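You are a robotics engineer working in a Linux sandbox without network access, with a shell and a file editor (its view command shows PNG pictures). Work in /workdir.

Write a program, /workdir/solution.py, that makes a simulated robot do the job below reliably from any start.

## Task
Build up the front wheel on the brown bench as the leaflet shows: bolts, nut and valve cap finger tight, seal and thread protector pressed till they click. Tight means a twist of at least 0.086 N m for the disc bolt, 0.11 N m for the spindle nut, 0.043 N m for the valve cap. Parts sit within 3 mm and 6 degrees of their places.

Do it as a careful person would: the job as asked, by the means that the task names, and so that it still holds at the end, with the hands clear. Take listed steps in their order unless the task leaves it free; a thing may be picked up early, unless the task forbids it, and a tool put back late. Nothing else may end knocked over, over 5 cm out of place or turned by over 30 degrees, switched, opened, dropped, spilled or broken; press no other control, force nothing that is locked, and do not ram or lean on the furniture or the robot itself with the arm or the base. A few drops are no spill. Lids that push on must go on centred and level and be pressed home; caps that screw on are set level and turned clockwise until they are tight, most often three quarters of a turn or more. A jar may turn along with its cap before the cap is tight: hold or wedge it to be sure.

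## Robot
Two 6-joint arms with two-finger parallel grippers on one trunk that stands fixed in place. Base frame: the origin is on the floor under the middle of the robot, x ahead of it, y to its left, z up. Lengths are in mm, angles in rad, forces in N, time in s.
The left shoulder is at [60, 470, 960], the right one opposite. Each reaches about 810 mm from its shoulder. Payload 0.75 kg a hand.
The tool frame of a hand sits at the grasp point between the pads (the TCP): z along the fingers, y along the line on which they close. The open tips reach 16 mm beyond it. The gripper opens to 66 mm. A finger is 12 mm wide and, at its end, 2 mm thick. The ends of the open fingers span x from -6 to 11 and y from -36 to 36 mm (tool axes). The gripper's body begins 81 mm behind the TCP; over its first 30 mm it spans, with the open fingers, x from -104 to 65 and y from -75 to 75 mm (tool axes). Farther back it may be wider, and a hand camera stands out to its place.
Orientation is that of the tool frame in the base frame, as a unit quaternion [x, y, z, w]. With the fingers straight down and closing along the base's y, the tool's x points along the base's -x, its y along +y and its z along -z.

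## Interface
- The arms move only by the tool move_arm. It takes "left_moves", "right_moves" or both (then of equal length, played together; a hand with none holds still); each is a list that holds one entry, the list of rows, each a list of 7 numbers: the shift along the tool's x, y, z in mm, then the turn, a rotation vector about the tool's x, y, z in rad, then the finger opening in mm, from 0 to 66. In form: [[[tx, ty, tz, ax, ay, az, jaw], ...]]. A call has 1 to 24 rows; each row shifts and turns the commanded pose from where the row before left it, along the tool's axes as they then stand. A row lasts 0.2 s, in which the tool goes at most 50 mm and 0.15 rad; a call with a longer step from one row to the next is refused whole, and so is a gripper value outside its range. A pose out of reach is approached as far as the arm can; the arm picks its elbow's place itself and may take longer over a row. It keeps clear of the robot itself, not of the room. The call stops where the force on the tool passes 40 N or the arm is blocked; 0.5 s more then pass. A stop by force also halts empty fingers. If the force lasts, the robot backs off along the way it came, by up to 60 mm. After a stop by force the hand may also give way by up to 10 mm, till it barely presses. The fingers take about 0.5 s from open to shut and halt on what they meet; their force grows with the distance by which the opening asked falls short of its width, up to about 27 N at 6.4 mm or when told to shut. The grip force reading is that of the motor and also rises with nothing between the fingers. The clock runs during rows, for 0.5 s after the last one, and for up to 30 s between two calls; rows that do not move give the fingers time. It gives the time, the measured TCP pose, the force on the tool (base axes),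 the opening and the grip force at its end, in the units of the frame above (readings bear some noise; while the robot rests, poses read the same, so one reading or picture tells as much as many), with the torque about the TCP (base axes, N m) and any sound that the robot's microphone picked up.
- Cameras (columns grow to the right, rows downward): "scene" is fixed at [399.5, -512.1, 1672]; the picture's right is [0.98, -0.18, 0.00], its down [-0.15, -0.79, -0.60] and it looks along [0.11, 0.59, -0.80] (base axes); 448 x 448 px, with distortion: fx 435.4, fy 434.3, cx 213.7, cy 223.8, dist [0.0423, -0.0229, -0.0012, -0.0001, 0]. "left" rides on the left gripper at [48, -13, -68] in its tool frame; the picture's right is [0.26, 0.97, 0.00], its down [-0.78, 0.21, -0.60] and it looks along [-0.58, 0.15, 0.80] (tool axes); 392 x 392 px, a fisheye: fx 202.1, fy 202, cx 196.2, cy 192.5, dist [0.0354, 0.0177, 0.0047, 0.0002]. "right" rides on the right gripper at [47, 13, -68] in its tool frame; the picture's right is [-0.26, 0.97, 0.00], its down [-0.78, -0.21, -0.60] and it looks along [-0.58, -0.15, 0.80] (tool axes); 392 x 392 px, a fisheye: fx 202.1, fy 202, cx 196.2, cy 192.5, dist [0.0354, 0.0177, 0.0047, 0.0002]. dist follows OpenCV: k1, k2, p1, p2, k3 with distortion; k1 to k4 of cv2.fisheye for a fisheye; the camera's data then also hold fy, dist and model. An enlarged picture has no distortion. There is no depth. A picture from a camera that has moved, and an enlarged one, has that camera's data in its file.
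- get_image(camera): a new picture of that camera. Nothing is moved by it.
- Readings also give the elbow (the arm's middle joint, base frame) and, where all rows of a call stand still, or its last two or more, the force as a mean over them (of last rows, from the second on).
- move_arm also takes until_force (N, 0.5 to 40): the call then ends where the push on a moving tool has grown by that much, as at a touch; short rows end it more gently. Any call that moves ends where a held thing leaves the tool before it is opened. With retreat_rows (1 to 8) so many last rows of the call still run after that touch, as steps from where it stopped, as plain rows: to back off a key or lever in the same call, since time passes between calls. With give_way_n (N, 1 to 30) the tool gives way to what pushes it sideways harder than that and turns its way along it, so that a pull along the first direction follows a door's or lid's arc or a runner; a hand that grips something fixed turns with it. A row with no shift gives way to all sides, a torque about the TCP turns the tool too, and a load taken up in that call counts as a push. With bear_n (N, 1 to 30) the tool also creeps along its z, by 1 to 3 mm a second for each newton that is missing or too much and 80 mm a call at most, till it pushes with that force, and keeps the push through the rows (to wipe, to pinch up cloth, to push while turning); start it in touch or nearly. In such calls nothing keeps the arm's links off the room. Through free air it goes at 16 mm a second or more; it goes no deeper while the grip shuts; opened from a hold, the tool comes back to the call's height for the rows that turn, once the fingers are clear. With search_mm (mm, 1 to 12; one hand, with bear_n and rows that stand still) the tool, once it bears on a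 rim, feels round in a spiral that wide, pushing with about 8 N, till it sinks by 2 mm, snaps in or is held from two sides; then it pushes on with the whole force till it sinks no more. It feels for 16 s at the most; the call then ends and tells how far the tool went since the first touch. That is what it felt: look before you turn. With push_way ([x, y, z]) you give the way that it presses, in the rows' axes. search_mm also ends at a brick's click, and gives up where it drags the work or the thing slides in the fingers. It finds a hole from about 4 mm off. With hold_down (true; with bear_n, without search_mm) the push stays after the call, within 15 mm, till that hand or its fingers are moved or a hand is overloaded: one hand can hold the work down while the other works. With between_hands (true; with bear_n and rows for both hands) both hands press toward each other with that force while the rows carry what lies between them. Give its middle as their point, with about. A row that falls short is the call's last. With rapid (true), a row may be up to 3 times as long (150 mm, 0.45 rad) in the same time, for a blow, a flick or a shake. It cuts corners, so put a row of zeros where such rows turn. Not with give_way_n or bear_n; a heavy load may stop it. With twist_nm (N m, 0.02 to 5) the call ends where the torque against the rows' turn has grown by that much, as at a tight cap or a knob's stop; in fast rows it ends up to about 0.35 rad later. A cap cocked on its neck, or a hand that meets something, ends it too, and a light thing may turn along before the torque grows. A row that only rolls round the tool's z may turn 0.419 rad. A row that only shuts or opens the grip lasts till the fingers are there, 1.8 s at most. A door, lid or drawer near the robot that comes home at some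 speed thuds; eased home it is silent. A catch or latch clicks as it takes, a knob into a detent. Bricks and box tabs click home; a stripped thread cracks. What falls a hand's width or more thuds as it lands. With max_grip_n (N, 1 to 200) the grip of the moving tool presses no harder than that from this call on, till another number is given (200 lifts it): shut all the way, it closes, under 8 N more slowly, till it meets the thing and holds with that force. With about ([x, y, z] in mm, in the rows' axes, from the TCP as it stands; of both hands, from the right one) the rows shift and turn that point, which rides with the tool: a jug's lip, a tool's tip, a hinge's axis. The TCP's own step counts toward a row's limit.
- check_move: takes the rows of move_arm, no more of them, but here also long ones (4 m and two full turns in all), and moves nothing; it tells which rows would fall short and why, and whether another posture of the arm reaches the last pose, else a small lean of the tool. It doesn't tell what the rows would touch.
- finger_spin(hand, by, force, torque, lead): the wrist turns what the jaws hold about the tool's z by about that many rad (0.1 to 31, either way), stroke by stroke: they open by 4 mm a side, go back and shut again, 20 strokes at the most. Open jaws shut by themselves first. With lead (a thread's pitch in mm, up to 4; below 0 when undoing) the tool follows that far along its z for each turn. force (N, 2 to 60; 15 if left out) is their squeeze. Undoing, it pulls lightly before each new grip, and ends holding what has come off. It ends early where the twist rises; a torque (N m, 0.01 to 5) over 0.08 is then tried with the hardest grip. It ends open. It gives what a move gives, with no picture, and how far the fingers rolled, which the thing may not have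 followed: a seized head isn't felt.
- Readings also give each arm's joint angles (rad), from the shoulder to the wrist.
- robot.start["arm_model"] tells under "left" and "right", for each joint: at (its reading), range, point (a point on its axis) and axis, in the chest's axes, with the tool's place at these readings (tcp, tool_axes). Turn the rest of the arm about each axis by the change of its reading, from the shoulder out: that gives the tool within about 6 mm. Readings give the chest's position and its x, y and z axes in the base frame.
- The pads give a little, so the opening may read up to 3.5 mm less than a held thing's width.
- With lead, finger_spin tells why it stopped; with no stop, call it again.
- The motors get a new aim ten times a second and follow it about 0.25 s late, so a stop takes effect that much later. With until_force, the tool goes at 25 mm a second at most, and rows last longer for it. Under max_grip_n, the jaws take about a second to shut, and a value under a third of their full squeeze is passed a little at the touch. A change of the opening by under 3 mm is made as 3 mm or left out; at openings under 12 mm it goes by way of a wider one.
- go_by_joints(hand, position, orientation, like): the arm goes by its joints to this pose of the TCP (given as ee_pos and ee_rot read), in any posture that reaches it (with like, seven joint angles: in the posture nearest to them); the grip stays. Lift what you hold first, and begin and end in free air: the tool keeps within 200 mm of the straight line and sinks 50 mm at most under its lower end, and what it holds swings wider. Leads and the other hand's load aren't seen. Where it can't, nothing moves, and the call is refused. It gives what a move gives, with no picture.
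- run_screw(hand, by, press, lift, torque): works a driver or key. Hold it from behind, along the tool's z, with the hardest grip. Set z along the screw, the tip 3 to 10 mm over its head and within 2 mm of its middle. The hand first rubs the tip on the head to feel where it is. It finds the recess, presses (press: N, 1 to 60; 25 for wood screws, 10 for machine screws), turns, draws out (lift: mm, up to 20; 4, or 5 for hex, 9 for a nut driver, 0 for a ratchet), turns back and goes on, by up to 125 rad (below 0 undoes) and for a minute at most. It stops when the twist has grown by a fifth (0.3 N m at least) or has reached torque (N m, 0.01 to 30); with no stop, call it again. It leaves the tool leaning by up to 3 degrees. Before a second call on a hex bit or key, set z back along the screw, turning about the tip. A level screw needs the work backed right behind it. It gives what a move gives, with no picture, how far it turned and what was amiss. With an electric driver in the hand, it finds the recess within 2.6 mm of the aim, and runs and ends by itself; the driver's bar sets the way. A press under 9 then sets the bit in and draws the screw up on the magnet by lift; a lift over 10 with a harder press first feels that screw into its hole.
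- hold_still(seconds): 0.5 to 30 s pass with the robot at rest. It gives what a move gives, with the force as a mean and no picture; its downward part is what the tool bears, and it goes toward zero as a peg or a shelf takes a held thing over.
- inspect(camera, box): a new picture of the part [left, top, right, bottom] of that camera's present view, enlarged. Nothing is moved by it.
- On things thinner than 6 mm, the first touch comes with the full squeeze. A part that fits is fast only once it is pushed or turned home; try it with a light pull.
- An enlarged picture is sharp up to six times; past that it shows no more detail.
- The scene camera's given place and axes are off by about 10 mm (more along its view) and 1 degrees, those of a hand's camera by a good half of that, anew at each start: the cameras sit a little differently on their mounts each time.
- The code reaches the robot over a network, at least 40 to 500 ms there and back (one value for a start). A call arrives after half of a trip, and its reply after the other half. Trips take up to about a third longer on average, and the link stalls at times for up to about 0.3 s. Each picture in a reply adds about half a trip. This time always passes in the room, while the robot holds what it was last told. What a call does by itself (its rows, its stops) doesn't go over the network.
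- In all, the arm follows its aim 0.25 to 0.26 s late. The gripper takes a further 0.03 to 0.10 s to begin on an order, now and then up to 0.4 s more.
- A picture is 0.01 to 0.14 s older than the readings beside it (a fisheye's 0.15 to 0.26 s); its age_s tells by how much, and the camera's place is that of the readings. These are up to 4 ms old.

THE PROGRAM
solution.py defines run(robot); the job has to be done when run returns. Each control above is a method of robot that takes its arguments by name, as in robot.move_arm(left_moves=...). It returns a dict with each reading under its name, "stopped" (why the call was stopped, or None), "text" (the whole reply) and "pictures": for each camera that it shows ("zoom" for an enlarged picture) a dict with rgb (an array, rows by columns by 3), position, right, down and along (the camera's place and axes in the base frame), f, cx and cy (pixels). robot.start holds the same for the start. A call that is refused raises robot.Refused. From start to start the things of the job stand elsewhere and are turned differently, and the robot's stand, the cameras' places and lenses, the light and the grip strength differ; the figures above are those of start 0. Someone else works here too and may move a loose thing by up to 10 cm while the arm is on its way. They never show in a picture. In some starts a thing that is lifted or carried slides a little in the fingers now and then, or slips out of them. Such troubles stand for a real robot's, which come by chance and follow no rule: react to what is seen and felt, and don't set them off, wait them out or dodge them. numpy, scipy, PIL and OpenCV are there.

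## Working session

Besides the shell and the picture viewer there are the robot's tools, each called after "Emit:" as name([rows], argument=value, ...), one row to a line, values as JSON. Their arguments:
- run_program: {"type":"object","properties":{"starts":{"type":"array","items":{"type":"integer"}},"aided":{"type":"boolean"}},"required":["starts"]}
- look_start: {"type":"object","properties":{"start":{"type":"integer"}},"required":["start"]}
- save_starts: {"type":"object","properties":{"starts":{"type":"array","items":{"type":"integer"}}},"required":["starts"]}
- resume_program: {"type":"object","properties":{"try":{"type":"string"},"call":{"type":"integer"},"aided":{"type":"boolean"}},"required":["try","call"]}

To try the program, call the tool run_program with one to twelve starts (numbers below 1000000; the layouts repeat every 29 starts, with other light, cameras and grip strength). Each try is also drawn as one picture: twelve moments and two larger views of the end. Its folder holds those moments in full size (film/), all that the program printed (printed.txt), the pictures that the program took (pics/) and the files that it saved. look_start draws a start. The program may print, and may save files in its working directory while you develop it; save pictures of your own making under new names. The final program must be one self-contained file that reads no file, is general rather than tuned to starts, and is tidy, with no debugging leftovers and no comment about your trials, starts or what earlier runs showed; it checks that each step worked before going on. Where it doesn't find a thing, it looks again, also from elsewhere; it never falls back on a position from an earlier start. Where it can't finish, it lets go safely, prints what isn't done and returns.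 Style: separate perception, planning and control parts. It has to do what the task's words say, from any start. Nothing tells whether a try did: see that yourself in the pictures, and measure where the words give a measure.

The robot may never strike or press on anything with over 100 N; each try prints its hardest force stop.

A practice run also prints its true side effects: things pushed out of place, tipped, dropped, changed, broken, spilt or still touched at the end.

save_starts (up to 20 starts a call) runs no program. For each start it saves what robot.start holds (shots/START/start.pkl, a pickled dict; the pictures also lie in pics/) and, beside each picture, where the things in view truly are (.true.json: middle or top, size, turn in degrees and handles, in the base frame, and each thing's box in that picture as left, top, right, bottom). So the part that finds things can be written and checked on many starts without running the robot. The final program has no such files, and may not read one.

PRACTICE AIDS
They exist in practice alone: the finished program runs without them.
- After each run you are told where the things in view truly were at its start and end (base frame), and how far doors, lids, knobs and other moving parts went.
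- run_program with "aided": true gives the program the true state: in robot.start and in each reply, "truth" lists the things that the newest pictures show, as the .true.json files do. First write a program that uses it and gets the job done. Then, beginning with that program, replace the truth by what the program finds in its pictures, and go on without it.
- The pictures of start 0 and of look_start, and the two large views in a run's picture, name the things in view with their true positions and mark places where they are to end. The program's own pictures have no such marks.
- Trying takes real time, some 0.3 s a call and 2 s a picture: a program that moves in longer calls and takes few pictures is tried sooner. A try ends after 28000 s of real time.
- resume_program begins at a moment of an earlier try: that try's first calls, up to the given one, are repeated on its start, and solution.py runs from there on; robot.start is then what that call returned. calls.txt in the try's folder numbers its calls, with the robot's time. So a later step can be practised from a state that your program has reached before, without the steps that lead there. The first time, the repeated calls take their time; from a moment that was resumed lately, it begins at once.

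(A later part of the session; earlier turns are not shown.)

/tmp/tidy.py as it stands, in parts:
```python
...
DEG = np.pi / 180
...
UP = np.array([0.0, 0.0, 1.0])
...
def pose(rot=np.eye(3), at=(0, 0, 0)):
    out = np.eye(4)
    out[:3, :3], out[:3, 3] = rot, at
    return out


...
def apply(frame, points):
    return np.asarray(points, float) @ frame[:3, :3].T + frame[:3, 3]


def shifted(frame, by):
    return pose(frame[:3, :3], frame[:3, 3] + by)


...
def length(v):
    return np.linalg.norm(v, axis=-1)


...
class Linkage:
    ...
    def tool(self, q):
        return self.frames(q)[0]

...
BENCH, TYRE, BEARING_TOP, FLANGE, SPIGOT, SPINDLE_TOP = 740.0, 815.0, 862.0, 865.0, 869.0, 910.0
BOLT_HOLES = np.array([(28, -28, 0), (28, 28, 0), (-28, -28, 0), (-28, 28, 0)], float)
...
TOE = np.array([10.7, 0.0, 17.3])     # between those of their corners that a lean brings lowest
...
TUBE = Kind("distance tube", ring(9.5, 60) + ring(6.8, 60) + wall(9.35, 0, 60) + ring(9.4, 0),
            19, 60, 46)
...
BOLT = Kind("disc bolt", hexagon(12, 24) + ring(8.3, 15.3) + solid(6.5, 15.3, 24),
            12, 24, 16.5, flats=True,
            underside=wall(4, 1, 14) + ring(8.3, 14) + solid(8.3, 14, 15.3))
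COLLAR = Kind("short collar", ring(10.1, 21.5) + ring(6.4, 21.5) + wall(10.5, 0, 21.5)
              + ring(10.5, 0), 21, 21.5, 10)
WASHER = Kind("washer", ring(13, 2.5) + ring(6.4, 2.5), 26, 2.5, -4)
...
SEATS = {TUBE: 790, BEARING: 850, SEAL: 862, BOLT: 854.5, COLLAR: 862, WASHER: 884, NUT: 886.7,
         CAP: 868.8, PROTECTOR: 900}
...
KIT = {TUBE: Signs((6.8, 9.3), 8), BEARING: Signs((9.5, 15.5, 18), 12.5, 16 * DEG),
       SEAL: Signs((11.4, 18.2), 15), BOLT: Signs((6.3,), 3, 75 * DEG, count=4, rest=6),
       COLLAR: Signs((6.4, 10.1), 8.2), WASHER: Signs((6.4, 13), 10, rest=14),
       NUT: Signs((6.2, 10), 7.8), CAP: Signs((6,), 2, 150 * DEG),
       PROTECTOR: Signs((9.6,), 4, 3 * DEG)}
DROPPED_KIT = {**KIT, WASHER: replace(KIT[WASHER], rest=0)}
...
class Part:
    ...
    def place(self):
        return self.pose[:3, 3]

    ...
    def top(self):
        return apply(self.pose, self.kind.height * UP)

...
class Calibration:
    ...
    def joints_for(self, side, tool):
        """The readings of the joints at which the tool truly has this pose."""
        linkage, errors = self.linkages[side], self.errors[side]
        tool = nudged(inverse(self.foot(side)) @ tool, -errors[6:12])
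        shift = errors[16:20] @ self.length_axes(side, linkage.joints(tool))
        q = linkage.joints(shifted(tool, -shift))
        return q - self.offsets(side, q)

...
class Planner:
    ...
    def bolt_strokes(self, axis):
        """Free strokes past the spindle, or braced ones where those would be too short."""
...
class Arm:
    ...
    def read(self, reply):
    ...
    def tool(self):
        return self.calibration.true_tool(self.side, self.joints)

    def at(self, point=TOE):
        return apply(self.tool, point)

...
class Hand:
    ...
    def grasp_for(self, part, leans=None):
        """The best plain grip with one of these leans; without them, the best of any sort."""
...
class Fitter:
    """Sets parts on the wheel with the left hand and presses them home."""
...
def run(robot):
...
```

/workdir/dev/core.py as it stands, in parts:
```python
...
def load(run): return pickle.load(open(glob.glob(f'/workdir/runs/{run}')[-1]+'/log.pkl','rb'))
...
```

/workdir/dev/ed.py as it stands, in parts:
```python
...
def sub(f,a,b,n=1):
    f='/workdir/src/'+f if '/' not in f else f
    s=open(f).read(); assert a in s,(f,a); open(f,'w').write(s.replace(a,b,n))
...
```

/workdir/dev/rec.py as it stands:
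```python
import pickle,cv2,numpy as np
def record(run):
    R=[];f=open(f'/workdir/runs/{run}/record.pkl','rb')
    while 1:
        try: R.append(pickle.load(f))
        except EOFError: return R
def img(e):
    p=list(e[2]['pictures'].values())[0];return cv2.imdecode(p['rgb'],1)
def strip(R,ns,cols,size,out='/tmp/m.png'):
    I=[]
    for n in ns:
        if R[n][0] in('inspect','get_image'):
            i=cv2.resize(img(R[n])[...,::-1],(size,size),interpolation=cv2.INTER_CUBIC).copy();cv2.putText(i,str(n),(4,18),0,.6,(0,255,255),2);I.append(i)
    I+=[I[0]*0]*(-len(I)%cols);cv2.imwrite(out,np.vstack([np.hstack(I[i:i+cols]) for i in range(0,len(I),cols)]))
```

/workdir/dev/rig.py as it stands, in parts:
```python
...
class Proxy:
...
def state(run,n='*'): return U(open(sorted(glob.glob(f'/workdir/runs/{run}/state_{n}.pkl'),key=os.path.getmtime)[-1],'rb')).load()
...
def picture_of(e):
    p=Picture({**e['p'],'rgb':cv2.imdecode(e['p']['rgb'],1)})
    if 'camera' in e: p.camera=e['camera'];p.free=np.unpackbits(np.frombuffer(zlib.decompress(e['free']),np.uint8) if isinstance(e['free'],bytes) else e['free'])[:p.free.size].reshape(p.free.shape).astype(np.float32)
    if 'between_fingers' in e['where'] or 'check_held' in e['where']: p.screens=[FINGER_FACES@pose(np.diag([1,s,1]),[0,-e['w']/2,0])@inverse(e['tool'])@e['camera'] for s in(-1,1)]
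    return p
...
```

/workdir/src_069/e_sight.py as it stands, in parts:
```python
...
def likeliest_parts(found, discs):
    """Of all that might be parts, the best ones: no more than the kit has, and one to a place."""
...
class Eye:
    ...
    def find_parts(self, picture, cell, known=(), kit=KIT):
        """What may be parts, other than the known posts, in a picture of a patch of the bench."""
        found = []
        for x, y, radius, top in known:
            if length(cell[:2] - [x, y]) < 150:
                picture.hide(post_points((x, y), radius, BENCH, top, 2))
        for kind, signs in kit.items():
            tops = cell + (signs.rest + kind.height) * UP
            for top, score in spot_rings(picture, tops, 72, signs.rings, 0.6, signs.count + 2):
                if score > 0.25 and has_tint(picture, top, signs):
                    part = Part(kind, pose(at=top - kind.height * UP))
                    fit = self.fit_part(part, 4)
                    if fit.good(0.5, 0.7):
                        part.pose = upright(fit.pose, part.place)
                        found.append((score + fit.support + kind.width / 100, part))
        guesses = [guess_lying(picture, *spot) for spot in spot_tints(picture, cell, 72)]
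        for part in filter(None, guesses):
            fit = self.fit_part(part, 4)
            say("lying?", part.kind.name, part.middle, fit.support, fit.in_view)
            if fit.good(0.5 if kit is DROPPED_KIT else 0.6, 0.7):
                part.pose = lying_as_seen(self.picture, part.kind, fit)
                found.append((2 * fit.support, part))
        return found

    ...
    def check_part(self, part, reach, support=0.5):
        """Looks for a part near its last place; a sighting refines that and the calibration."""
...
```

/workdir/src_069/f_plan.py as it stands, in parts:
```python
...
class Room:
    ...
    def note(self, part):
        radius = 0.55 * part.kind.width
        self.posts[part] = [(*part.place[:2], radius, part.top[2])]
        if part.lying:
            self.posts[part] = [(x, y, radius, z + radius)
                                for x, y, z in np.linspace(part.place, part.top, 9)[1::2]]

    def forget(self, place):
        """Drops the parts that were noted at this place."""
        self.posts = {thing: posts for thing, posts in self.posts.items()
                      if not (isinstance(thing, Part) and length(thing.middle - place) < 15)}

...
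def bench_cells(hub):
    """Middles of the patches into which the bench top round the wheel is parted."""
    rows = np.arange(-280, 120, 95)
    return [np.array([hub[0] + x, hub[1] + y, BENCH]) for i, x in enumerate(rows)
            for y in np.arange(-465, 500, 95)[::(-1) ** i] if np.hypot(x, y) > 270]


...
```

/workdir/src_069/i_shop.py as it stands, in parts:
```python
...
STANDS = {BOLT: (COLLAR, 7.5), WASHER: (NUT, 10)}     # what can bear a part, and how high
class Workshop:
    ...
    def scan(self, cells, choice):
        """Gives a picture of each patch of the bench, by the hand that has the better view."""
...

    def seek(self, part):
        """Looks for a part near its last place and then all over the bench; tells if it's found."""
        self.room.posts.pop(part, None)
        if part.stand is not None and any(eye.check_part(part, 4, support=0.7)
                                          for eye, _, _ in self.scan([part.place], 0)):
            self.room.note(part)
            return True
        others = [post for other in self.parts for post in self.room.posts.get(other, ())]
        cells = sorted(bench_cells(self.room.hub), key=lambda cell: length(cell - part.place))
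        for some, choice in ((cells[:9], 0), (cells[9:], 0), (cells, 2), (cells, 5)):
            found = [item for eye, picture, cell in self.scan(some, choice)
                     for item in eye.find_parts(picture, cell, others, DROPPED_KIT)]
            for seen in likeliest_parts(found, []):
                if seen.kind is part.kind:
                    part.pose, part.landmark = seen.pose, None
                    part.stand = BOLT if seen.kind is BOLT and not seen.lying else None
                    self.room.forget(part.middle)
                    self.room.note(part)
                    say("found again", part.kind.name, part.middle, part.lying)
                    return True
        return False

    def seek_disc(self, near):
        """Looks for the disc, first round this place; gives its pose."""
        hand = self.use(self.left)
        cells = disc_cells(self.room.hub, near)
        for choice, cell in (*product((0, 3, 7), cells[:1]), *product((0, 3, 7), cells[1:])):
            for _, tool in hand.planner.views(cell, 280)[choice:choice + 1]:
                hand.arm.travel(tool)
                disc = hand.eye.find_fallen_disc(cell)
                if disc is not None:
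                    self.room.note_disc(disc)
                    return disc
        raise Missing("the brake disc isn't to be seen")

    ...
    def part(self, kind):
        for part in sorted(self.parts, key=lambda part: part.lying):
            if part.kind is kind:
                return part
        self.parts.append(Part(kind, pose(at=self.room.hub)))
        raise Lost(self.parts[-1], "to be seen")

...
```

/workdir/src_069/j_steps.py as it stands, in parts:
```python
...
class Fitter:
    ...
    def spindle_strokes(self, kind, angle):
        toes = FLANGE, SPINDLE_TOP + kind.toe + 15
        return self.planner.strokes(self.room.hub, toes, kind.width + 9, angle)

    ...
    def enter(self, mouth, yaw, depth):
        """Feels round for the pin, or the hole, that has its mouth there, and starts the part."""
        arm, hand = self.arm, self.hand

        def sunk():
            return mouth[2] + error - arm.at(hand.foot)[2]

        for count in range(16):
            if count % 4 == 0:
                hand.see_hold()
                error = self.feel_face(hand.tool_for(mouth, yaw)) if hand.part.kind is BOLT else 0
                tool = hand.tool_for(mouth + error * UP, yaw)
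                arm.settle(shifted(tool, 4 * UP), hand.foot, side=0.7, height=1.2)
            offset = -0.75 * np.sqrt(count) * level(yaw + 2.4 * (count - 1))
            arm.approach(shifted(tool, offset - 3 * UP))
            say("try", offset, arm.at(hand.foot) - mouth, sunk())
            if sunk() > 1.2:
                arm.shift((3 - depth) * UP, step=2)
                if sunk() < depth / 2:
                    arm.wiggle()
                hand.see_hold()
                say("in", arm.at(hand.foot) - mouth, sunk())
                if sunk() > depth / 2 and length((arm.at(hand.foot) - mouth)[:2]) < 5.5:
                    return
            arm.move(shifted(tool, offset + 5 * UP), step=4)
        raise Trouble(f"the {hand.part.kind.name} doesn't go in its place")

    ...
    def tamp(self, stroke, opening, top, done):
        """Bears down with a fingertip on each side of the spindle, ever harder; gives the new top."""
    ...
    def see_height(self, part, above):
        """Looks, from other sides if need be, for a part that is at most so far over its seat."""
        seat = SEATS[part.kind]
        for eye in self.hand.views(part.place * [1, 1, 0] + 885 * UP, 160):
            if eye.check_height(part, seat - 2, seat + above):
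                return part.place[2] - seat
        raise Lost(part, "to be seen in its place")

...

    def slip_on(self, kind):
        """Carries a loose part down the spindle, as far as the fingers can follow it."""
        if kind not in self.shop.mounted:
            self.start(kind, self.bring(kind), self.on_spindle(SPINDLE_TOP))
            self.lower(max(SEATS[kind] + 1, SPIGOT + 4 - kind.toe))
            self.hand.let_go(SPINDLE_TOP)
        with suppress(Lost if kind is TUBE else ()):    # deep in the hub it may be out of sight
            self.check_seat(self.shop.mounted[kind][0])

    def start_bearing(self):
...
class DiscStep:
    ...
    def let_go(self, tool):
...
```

View /tmp/m.png

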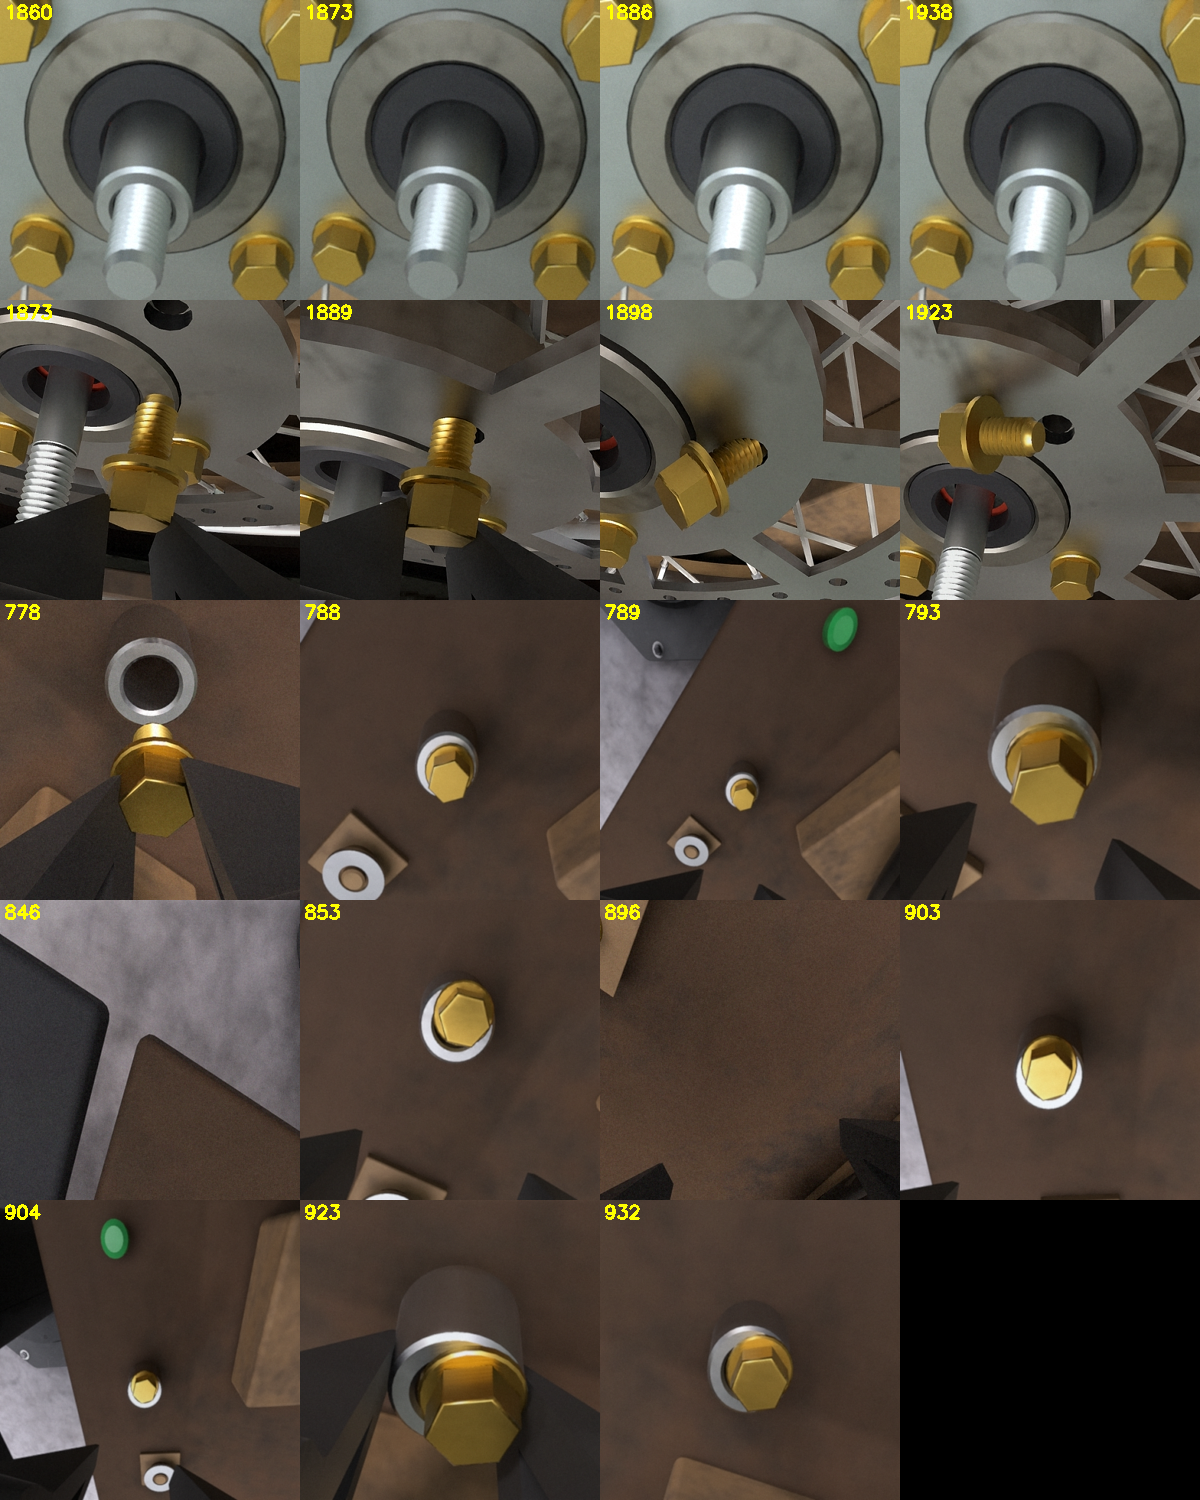

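```bash
cd /workdir/dev && python3 - <<'EOF'
from ed import *
sub('j_steps.py','''        arm, hand = self.arm, self.hand

        def sunk():''','''        arm, hand, enough = self.arm, self.hand, max(depth / 2, depth - 4.5)

        def sunk():''')
sub('j_steps.py','if sunk() < depth / 2:','if sunk() < enough:')
sub('j_steps.py','if sunk() > depth / 2 and','if sunk() > enough and')
sub('j_steps.py','''            self.hand.let_go(SPINDLE_TOP)
        with suppress(Lost if kind is TUBE''','''            self.hand.let_go(SPINDLE_TOP)
        elif kind is not TUBE:
            self.work_home(self.shop.mounted[kind][0])
        with suppress(Lost if kind is TUBE''')
sub('j_steps.py','''    def slip_on(self, kind):''','''    def work_home(self, part):
        """Twists a loose part down if it has caught on its way."""
        home = SEATS[part.kind] + part.kind.height
        if self.see_height(part, 14) > 1.5:
            stroke = self.spindle_strokes(part.kind, 50 * DEG)[0]
            self.tamp(stroke, 15, part.top[2], lambda top: top < home + 1.5)

    def slip_on(self, kind):''')
s=open('/workdir/src/i_shop.py').read();a=s.index('    def seek(self, part):');b=s.index('    def seek_disc(')
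open('/workdir/src/i_shop.py','w').write(s[:a]+'''    def is_in_place(self, part, support):
        return any(eye.check_part(part, 4, support) for eye, _, _ in self.scan([part.place], 0))

    def seek(self, part):
        """Looks for a part near its last place and then all over the bench; tells if it's found."""
        self.room.posts.pop(part, None)
        if part.stand is not None and self.is_in_place(part, 0.7):
            self.room.note(part)
            return True
        stand, kit = None, DROPPED_KIT
        if part.stand in self.parts and (part.kind is BOLT or not self.is_in_place(part.stand, 0.5)):
            stand = part.stand      # the two may have been moved as one
            kit = {**kit, part.kind: replace(KIT[part.kind], rest=STANDS[part.kind][1])}
        others = [post for other in self.parts if other is not stand
                  for post in self.room.posts.get(other, ())]
        cells = sorted(bench_cells(self.room.hub), key=lambda cell: length(cell - part.place))
        for some, choice in ((cells[:9], 0), (cells[9:], 0), (cells, 2), (cells, 5)):
            found = [item for eye, picture, cell in self.scan(some, choice)
                     for item in eye.find_parts(picture, cell, others, kit)]
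            for seen in likeliest_parts(found, []):
                if seen.kind is part.kind:
                    self.note_found(part, seen.pose, None if seen.lying else stand)
                    say("found again", part.kind.name, part.middle, part.lying)
                    return True
        return False

    def note_found(self, part, where, stand):
        """Notes the new pose of a part, and of any other that bears it."""
        part.pose, part.landmark = where, None
        part.stand = stand or (BOLT if part.kind is BOLT and not part.lying else None)
        self.room.forget(part.middle)
        if stand is not None:
            self.note_found(stand, pose(stand.pose[:3, :3], [*part.place[:2], BENCH]), None)
        self.room.note(part)

'''+s[b:])
sub('e_sight.py','0.5 if kit is DROPPED_KIT else 0.6','0.6 if kit is KIT else 0.5')
EOF
python3 build.py /tmp/tidy.py; grep -n -A8 "def forget\|def note(" ../src/f_plan.py; grep -n -B1 -A8 "^class Part" ../src/*.py | cut -d- -f3-; for i in $(seq 300); do [ -s /tmp/r1.txt ] && [ -s /tmp/r2.txt ] && break; sleep 1; done; cat /tmp/r1.txt /tmp/r2.txt | tail -n 12
```

```text
undefined set()
long [] lines 3101
136:    def note(self, part):
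137-        radius = 0.55 * part.kind.width
138-        self.posts[part] = [(*part.place[:2], radius, part.top[2])]
139-        if part.lying:
140-            self.posts[part] = [(x, y, radius, z + radius)
141-                                for x, y, z in np.linspace(part.place, part.top, 9)[1::2]]
142-
143:    def forget(self, place):
144-        """Drops the parts that were noted at this place."""
145-        self.posts = {thing: posts for thing, posts in self.posts.items()
146-                      if not (isinstance(thing, Part) and length(thing.middle - place) < 15)}
147-
148-    def small_posts(self):
149-        return [post for thing, posts in self.posts.items() if not isinstance(thing, str)
150-                for post in posts]
151-
@dataclass(eq=False)
../src/c_wshapes.py:126:class Part:
    """One of the things of a kind, with its pose as last seen."""
    kind: Kind
    pose: np.ndarray
    landmark: object = None
    stand: object = None    # what it is set in or on, if not the bench

    @property
    def place(self):
Trying again, as the ball bearing isn't where it was
Trying again, as the disc bolt isn't in the fingers
Trying again, as the short collar isn't where it was
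Trying again, as no free way to the disc bolt
069_start175 935 differing 0 72
Trying again, as the distance tube isn't in the fingers
Trying again, as no free way to the disc bolt
Trying again, as the short collar stands proud of its seat
Trying again, as the short collar stands proud of its seat
069_start183 1873 differing 0 75
```

```bash
cd /workdir/dev && cat > same.py <<'EOF'
import sys,io,contextlib,importlib.util,cv2,time
from rec import record
spec=importlib.util.spec_from_file_location('tidy',sys.argv[1]);m=importlib.util.module_from_spec(spec);sys.modules['tidy']=m;spec.loader.exec_module(m)
for name in sys.argv[2:]:
    R=record('069_start'+name)
    class Stop(BaseException): pass
    class Rep:
        class Refused(Exception): pass
        start=R[0][2];n=0
        def __getattr__(s,nm):
            def call(**k):
                Rep.n+=1;n2,a,r=R[Rep.n]
                if n2!=nm or a!=k: raise Stop
                if isinstance(r,str): raise s.Refused(r)
                return {**r,'pictures':{c:{**p,'rgb':cv2.imdecode(p['rgb'],1)} for c,p in r['pictures'].items()}}
            return call
    out=io.StringIO()
    try:
        with contextlib.redirect_stdout(out): m.run(Rep())
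        res='identical'
    except Stop: res='differs'
    print(name,res,Rep.n,'of',len(R)-1,out.getvalue().splitlines()[-1:],flush=True)
EOF
export OMP_NUM_THREADS=1 OPENBLAS_NUM_THREADS=1
(python3 same.py /tmp/tidy.py 175 174 176 177 178 > /tmp/s1.txt 2>&1 &)
timeout 200 python3 - <<'EOF'
from rig import *
import core
from rec import record
np.set_printoptions(precision=1,suppress=True)
core.say=lambda *a,**k: print('   ',*a)
def decode(r): return {**r,'pictures':{c:{**p,'rgb':cv2.imdecode(p['rgb'],1)} for c,p in r['pictures'].items()}}
# 183: recorded replies for the look, then an ideal arm
R=record('069_start183')
class Fake:
    class Refused(Exception): pass
    start=R[0][2];n=1870
    def __getattr__(s,nm):
        def call(**k):
            Fake.n+=1
            if Fake.n<=1873: assert R[Fake.n][0]==nm;return decode(R[Fake.n][2])
            arm=shop.left.arm;T=arm.linkage.tool(arm.calibration.joints_for('left',shifted(arm.goal,(883.5-apply(arm.goal,TOE)[2])*UP*arm.push.any())))
            return {**R[1872][2],'left_ee_pos':T[:3,3],'left_ee_rot':Rotation.from_matrix(T[:3,:3]).as_quat(),'left_gripper_width':arm.jaw}
        return call
Proxy(Fake());shop=state('069_start183',1870);f=Fitter(shop)
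for k in (COLLAR,WASHER):
    s=f.spindle_strokes(k,50*DEG)[0];print(k.name,k.height,s.lean/DEG,s.first/DEG,s.last/DEG)
f.work_home(shop.mounted[COLLAR][0]);print('calls',Fake.n-1870,shop.left.arm.at()-shop.room.hub)
# 175: the recorded pictures of the search
L=load('069_start175');shop=state('069_start175',799);hand=shop.left;part=hand.part;hand.part=None;hand.arm.load=();stand=part.stand
print('before',part.place,stand.place)
pics=[e for e in L if e['kind']=='pic' and 811<e['n']<=846 and 'camera' in e]
print([(e['n'],e['where'].split('/')[-2]) for e in pics])
class E(Eye):
    def __init__(s): pass
    def look(s,X,r,**k):
        e=min([e for e in pics if 'fit_part' in e['where']],key=lambda e:length(e['at']-X));s.picture=picture_of(e);return s.picture
shop.is_in_place=lambda *a:False
shop.scan=lambda cells,c:((E(),picture_of(e),e['at']-10*UP) for e in pics[2:] if e['where'].endswith('scan/look'))
print(shop.seek(part),part.place,part.stand is stand,stand.place,stand in shop.room.posts,part in shop.room.posts)
mouth=apply(shop.room.wheel,BOLT_HOLES[0]+3.5*UP);st=hand.planner.bolt_strokes(mouth);leans=[s.lean for s in st[:4] if s.merit>st[0].merit-.1]
g=hand.grasp_for(part,leans);print('left can take',g.tool is not None,g.merit,np.array(leans)/DEG)
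EOF
cat /tmp/s1.txt
```

```text
short collar 21.5 10.0 13.793336381639763 -37.20666361836023
washer 2.5 10.0 13.793336381639763 -37.20666361836023
    height short collar 867.2624131455915 [  0.9   0.1 866. ] 0.0013181338975746919 0.8225806451612904 1.0
    tamp 12 [ 0.   0.  -5.3] 883.4620960630721 [-13.3   3.3  -2.9]
calls 11 [ 0.  0. 59.]
before [271.4 -52.5 747.6] [270.1 -52.6 740. ]
[(814, 'scan'), (815, 'fit_part'), (818, 'scan'), (821, 'scan'), (824, 'scan'), (828, 'scan'), (829, 'fit_part'), (830, 'fit_part'), (833, 'scan'), (836, 'scan'), (839, 'scan'), (842, 'scan'), (845, 'scan'), (846, 'fit_part')]
    lying? disc bolt [271.6 -33.4 748.8] 0.46153846153846156 1.0
    found again disc bolt [265.8 -37.8 759.5] False
True [265.8 -37.8 747.5] True [265.8 -37.8 740. ] True True
left can take True 46.003125737088716 [15.]
```

```bash
cd /workdir/dev; export OMP_NUM_THREADS=1 OPENBLAS_NUM_THREADS=1; timeout 520 python3 same.py /tmp/tidy.py 179 180 181 182 > /tmp/s2.txt 2>&1; for i in $(seq 40); do [ $(wc -l < /tmp/s1.txt) -ge 5 ] && break; sleep 1; done; cat /tmp/s1.txt /tmp/s2.txt; cd ../runs; for f in 069_*; do echo $f $(cat $(ls $f/said*.txt | tail -n1) | grep -c "thud"); done; grep "height disc bolt" 069_start177/said.txt | awk '{print $6}' | tr '\n' ' '; echo; grep -n "#" /tmp/tidy.py | grep -v "# ====" | cut -d'#' -f2- | tr '\n' '|' | cut -c1-5000; grep -n "open(\|pickle\|truth\|say(" /tmp/tidy.py; head -20 /tmp/tidy.py
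```

```text
175 differs 819 of 1072 ["Trying again, as the disc bolt isn't in the fingers"]
174 differs 1890 of 2561 ['Done: disc bolt 3']
176 differs 715 of 2118 ['Done: brake disc']
177 identical 2750 of 2750 ['Done: thread protector']
178 identical 2274 of 2274 ['Done: thread protector']
179 identical 2148 of 2148 ['Done: thread protector']
180 identical 2141 of 2141 ['Done: thread protector']
181 identical 2140 of 2140 ['Done: thread protector']
182 differs 1530 of 2099 ['Done: disc bolt 3']
069_start174 0
069_start175 0
069_start176 0
069_start177 0
069_start178 0
069_start179 0
069_start180 0
069_start181 0
069_start182 0
069_start183 0
861.44 859.85 858.06 856.40 854.78 853.82 853.96 853.67 861.75 859.99 858.75 857.41 855.99 854.94 853.77 853.97 853.89 861.70 860.20 859.34 858.22 857.11 856.01 855.15 854.49 853.71 853.83 854.16 861.85 860.51 859.04 857.50 856.42 855.07 854.19 854.45 854.37 
 Geometry (mm, rad; poses are 4 x 4 matrices)| The workplace and the kit (heights over the floor; all else is measured from the spindle)| Points of the hand, in the tool's frame.| between the middles of the fingertips| between those of their corners that a lean brings lowest| the same for a backward lean| where the axis of a held part passes| about where the camera is| Perception: pictures, and fitting the known shapes to their edges| height at which the fingers end when they hold it| the opening that is asked for to hold it| what shows only once it is lifted| How high the underside of each part is once it's home.| height of the part's underside where the thread takes it| height on the part at which the fingers end when they turn it| opening asked: the fingers slip at two to three times the twist needed| radii of the edges round its top| radius at which its top has the tint| from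 0 for red through yellow to green; None for grey| how high over the bench its holder keeps it| the disc's upper face as it lies on its rest| its height over the bench| what it is set in or on, if not the bench| Perception: calibration of the arms and their cameras on the things they see| Perception: looking at things with a hand's camera| how far a standing part may be from where it's sought| logs of its red to green and green to blue| seen edge-on, a ring would match any straight line| its size in the picture doesn't tell how far it is| it is seen steeply, and its size in the picture tells more| Planning: postures and routes that keep clear of the room| more clearance than this makes a grip no better| so many of the hand's points, the first ones, are on the fingers| rail| camera| body| bracket| wrist| tyre| wheel stand| shelf| leaflet| wall| the next bench| the spindle, seen from the axis| poses that the arm was kept from taking| the point of the hand that holds the disc's inner ring| Control: one soft arm| rad by which friction holds joints back| more of it, to the N m of the arm's weight| how much of that outlasts a row| rad to the N m of the arm's weight| rad to the N m of a load| the last motion before a precise stop| Control: taking, carrying and setting down the small parts| Control: getting to know the workplace, and fetching parts in it| what can bear a part, and how high| the parts that are on the wheel, with the stroke that suits each| the two may have been moved as one| a loose disc may hide it| Control: the steps of the leaflet| of each threaded part, after each turn's worth of strokes| deep in the hub it may be out of sight| while it's loose it may lie askew| it has dropped past its thread| over the hole the spindle may hide it| the places, from its middle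, where a grip has failed| about where it is once it has been sought on its rest| it leans on the spindle| it gets this as it is let go| it is down on the spigot| The job| at one step| seconds after a step's first trouble in which it may be tried again| whatever it is, the hands mustn't be left in the work|
"""Builds up the front wheel on the bench as its leaflet shows."""
from contextlib import suppress
from copy import copy
from dataclasses import dataclass, field, replace
from functools import lru_cache, partial
from itertools import islice, product, takewhile

import cv2
import numpy as np
from scipy.spatial.transform import Rotation

# =====================================================================================
# Geometry (mm, rad; poses are 4 x 4 matrices)
# =====================================================================================

DEG = np.pi / 180
SIXTHS = np.arange(6) * 60 * DEG
UP = np.array([0.0, 0.0, 1.0])
```

View /workdir/runs/069_start177/film.png

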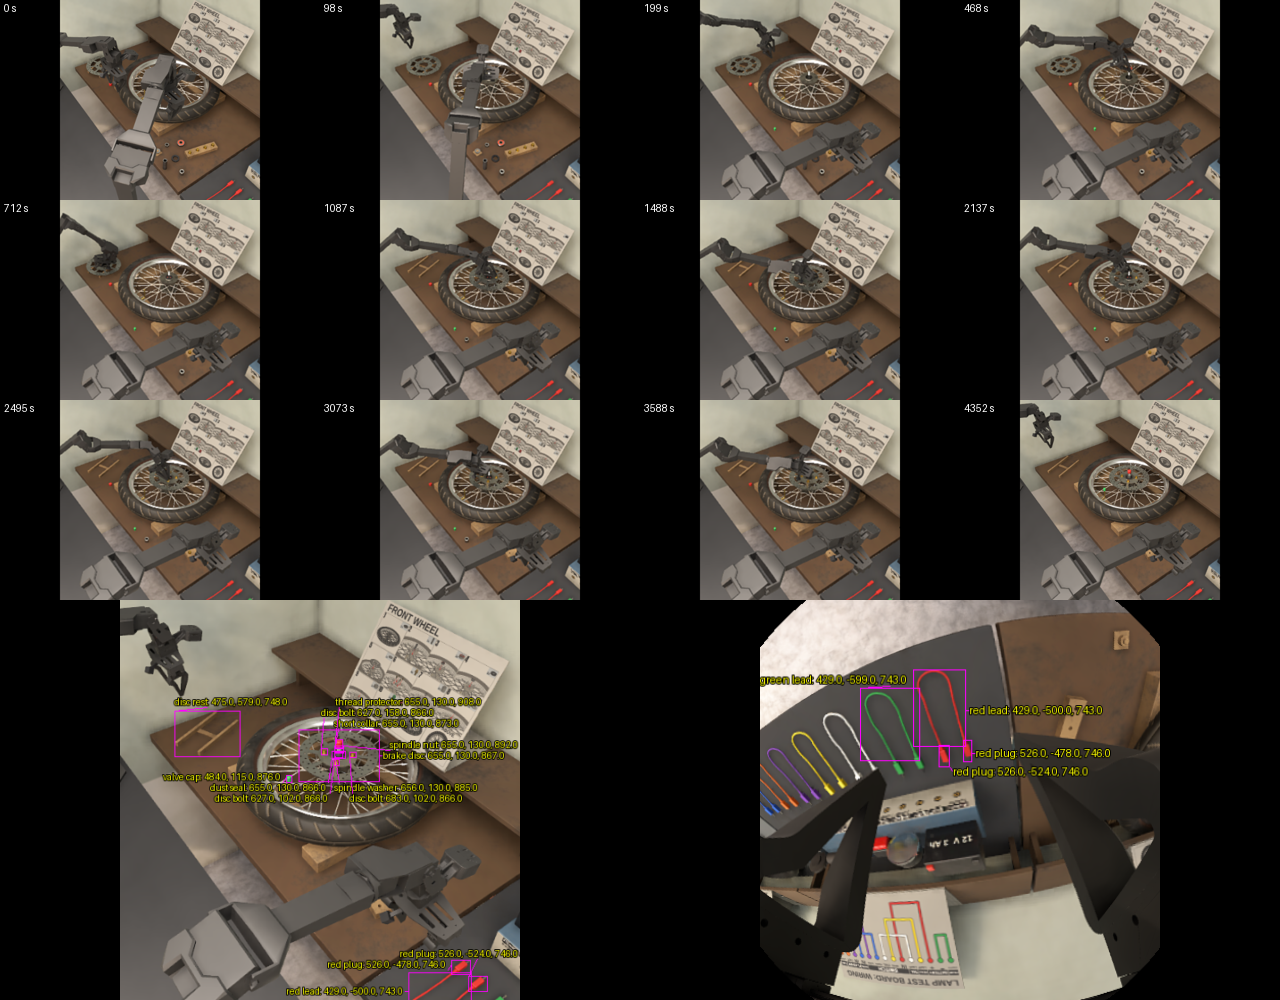

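```bash
cd /workdir/runs; grep "^\[7[012][0-9] " 069_start176/said.txt | cut -c1-110; grep "^\[15[234][0-9] " 069_start182/said.txt | cut -c1-110; echo; grep -h -A7 "hold disc bolt" 068_*/said*.txt 069_*/said*.txt | grep "\] in \|\] try \|\] stroke" | awk '{printf "%s ", ($3=="stroke"? "|" : $3 ":" $NF)}' | tr '|' '\n' | sort -u | awk 'NF>2' | cut -c1-200; grep -B3 "levered" 069_start181/said.txt | cut -c1-120; grep -h ">>.*force" 069_start175/said0.txt 069_start177/said.txt | cut -c1-120; grep -B4 "tube isn't in the fingers" 069_start183/said0.txt | cut -c1-120;  grep -B3 "disc isn't in the fingers" 069_start174/said.txt | cut -c1-120
```

```text
[703 1070s] try [ 0. -0. -0.] [-0.05 -0.43 -3.38] 2.71
[707 1076s] hold disc bolt 10.70 [-1.01  0.2   0.42 -1.    6.92 -1.9 ]
[707 1076s] in [ 1.74 -0.34 -4.06] 3.38
[710 1080s] try [-0.53  0.53 -0.  ] [-0.56  1.69 -2.82] 2.15
[714 1086s] hold disc bolt 10.70 [  4.1    0.47   2.4    0.22 -18.15   1.05]
[714 1086s] in [ 2.54 -2.94 -5.9 ] 5.22
[719 1095s] stroke 40.00 0.46 -47.54 [-28.22  27.77  -3.5 ]
[723 1101s] height disc bolt 861.31 [  1.28   0.81 860.35] 17.77 1.00 1.00
[727 1111s] grip 35.70 [ 0.71 -0.07  0.47]
[728 1113s]   end 11.00 [-1.17  1.92 -0.6 ] -47.54 [-21.7   7.2   1.8]
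[1523 2748s] face -0.90
[1528 2754s] try [ 0.  0. -0.] [-0.01  0.38 -3.97] 3.07
[1531 2757s] hold disc bolt 10.80 [ 0.67 -0.79 -0.15  0.31 -5.   -0.25]
[1531 2757s] in [ 0.82 -1.68 -8.13] 7.23
[1536 2767s] stroke 5.00 36.06 -83.94 None
[1540 2774s] height disc bolt 860.75 [  0.44   0.28 860.12] -27.14 1.00 1.00
[1543 2778s] grip 11.10 [0.42 0.05 0.21]
[1544 2782s]   end 11.10 [ 0.08 -1.49 -0.15] -83.83 [-13.9   5.5   0. ]
[1546 2788s] grip 11.10 [0.7  0.27 0.05]
[1547 2792s]   end 11.10 [ 0.35 -1.93 -0.28] -83.83 [-14.5   4.9  -0.3]
[1549 2799s] grip 11.10 [-0.08 -0.3  -0.05]

 try:0.49 try:0.38 try:0.49 try:1.02 try:3.19 in:6.11 
 try:1.04 try:2.60 in:5.90 
 try:1.11 try:0.86 try:2.89 in:6.53 
 try:1.12 try:2.44 in:6.19 
 try:1.19 try:0.36 try:2.29 in:6.70 
 try:2.06 in:3.69 try:2.60 in:6.47 
 try:2.42 in:3.59 try:2.74 in:6.85 
 try:2.55 in:3.52 try:1.76 in:3.54 try:2.39 in:7.06 
 try:2.71 in:3.38 try:2.15 in:5.22 
 try:2.71 in:3.73 try:2.24 in:6.86 
 try:2.74 in:2.99 try:0.60 try:1.71 in:6.34 
 try:2.77 in:2.28 try:0.96 try:0.93 try:0.26 try:2.58 in:3.43 try:2.69 in:4.18 try:1.96 in:7.24 
 try:2.82 in:3.70 try:2.43 in:6.93 
 try:2.88 in:3.88 try:2.97 in:7.13 
 try:3.00 in:3.62 try:2.83 in:6.52 
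 try:3.04 in:3.28 try:2.65 in:3.45 try:2.38 in:3.68 try:2.96 in:6.73 
 try:3.11 in:1.74 try:-1.73 try:-2.07 try:-1.55 try:3.71 in:6.57 
[1244 1741s] grip 11.30 [-0.27 -0.14 -0.2 ]
[1245 1745s] >> stopped in row 16 (left hand): the held thing left the tool; the commanded pose is now the 
[1246 1746s]   end 4.80 [ -5.77 -10.72  -0.72] -125.95 [ 3.7 -1.7 -0.1]
[1246 1746s] TROUBLE the disc bolt has levered the hand aside
[540 843s] >> stopped in row 12 (left hand): the force on the tool passed its limit at 40 N (the reading 
[547 852s] >> stopped in row 8 (left hand): the force on the tool passed its limit at 40 N (the readings 
[398 461s] >> stopped in row 1 (left hand): the force on the tool passed its limit at 40 N (the readings 
[297 449s] hold distance tube 17.60 [-0.24  0.24 -0.52  0.13 -0.43 -0.  ]
[303 457s] put distance tube [1.39 1.8  0.44]
[320 486s] took distance tube 17.80
[321 489s] >> stopped in row 7 (left hand): the held thing left the tool; the commanded pose is now the  
[322 490s] TROUBLE the distance tube isn't in the fingers
[537 763s] plan (338, 1, 35, 15, 3, 6, 9.8, 0.96)
[548 780s] take [ 0.27 -0.31  0.54]
[551 787s] >> stopped in row 12 (left hand): the held thing left the tool; the commanded pose is now the 
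[552 788s] TROUBLE the brake disc isn't in the fingers
```

```bash
cd /workdir/dev; export OMP_NUM_THREADS=1 OPENBLAS_NUM_THREADS=1; python3 -c "
from ed import *
sub('j_steps.py','if sunk() < enough:','if sunk() < depth / 2:')"; python3 build.py ../solution.py; (timeout 200 python3 same.py /workdir/solution.py 183 > /tmp/s1.txt 2>&1 &); timeout 200 python3 same.py /workdir/solution.py 182; sleep 3; cat /tmp/s1.txt; grep -c "open(\|pickle\|truth\|say(\|Recorder" ../solution.py; tail -n 16 ../solution.py
```

```text
undefined set()
long [] lines 3101
182 identical 2099 of 2099 ['Done: thread protector']
183 differs 1873 of 1946 ['Trying again, as the short collar stands proud of its seat']
0


def run(robot):
    shop = Workshop(robot)
    steps = leaflet(shop)
    for index, (name, step) in enumerate(steps):
        trouble = carry_out(shop, step)
        if trouble is not None:
            print(f"Not done, as {trouble}: {', '.join(name for name, _ in steps[index:])}")
            break
        print(f"Done: {name}")
    for clear in (shop.clear_hands, shop.left.park, shop.right.park):
        try:
            clear()
        except Exception as trouble:
            print(f"The hands aren't clear, as {trouble}")
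```

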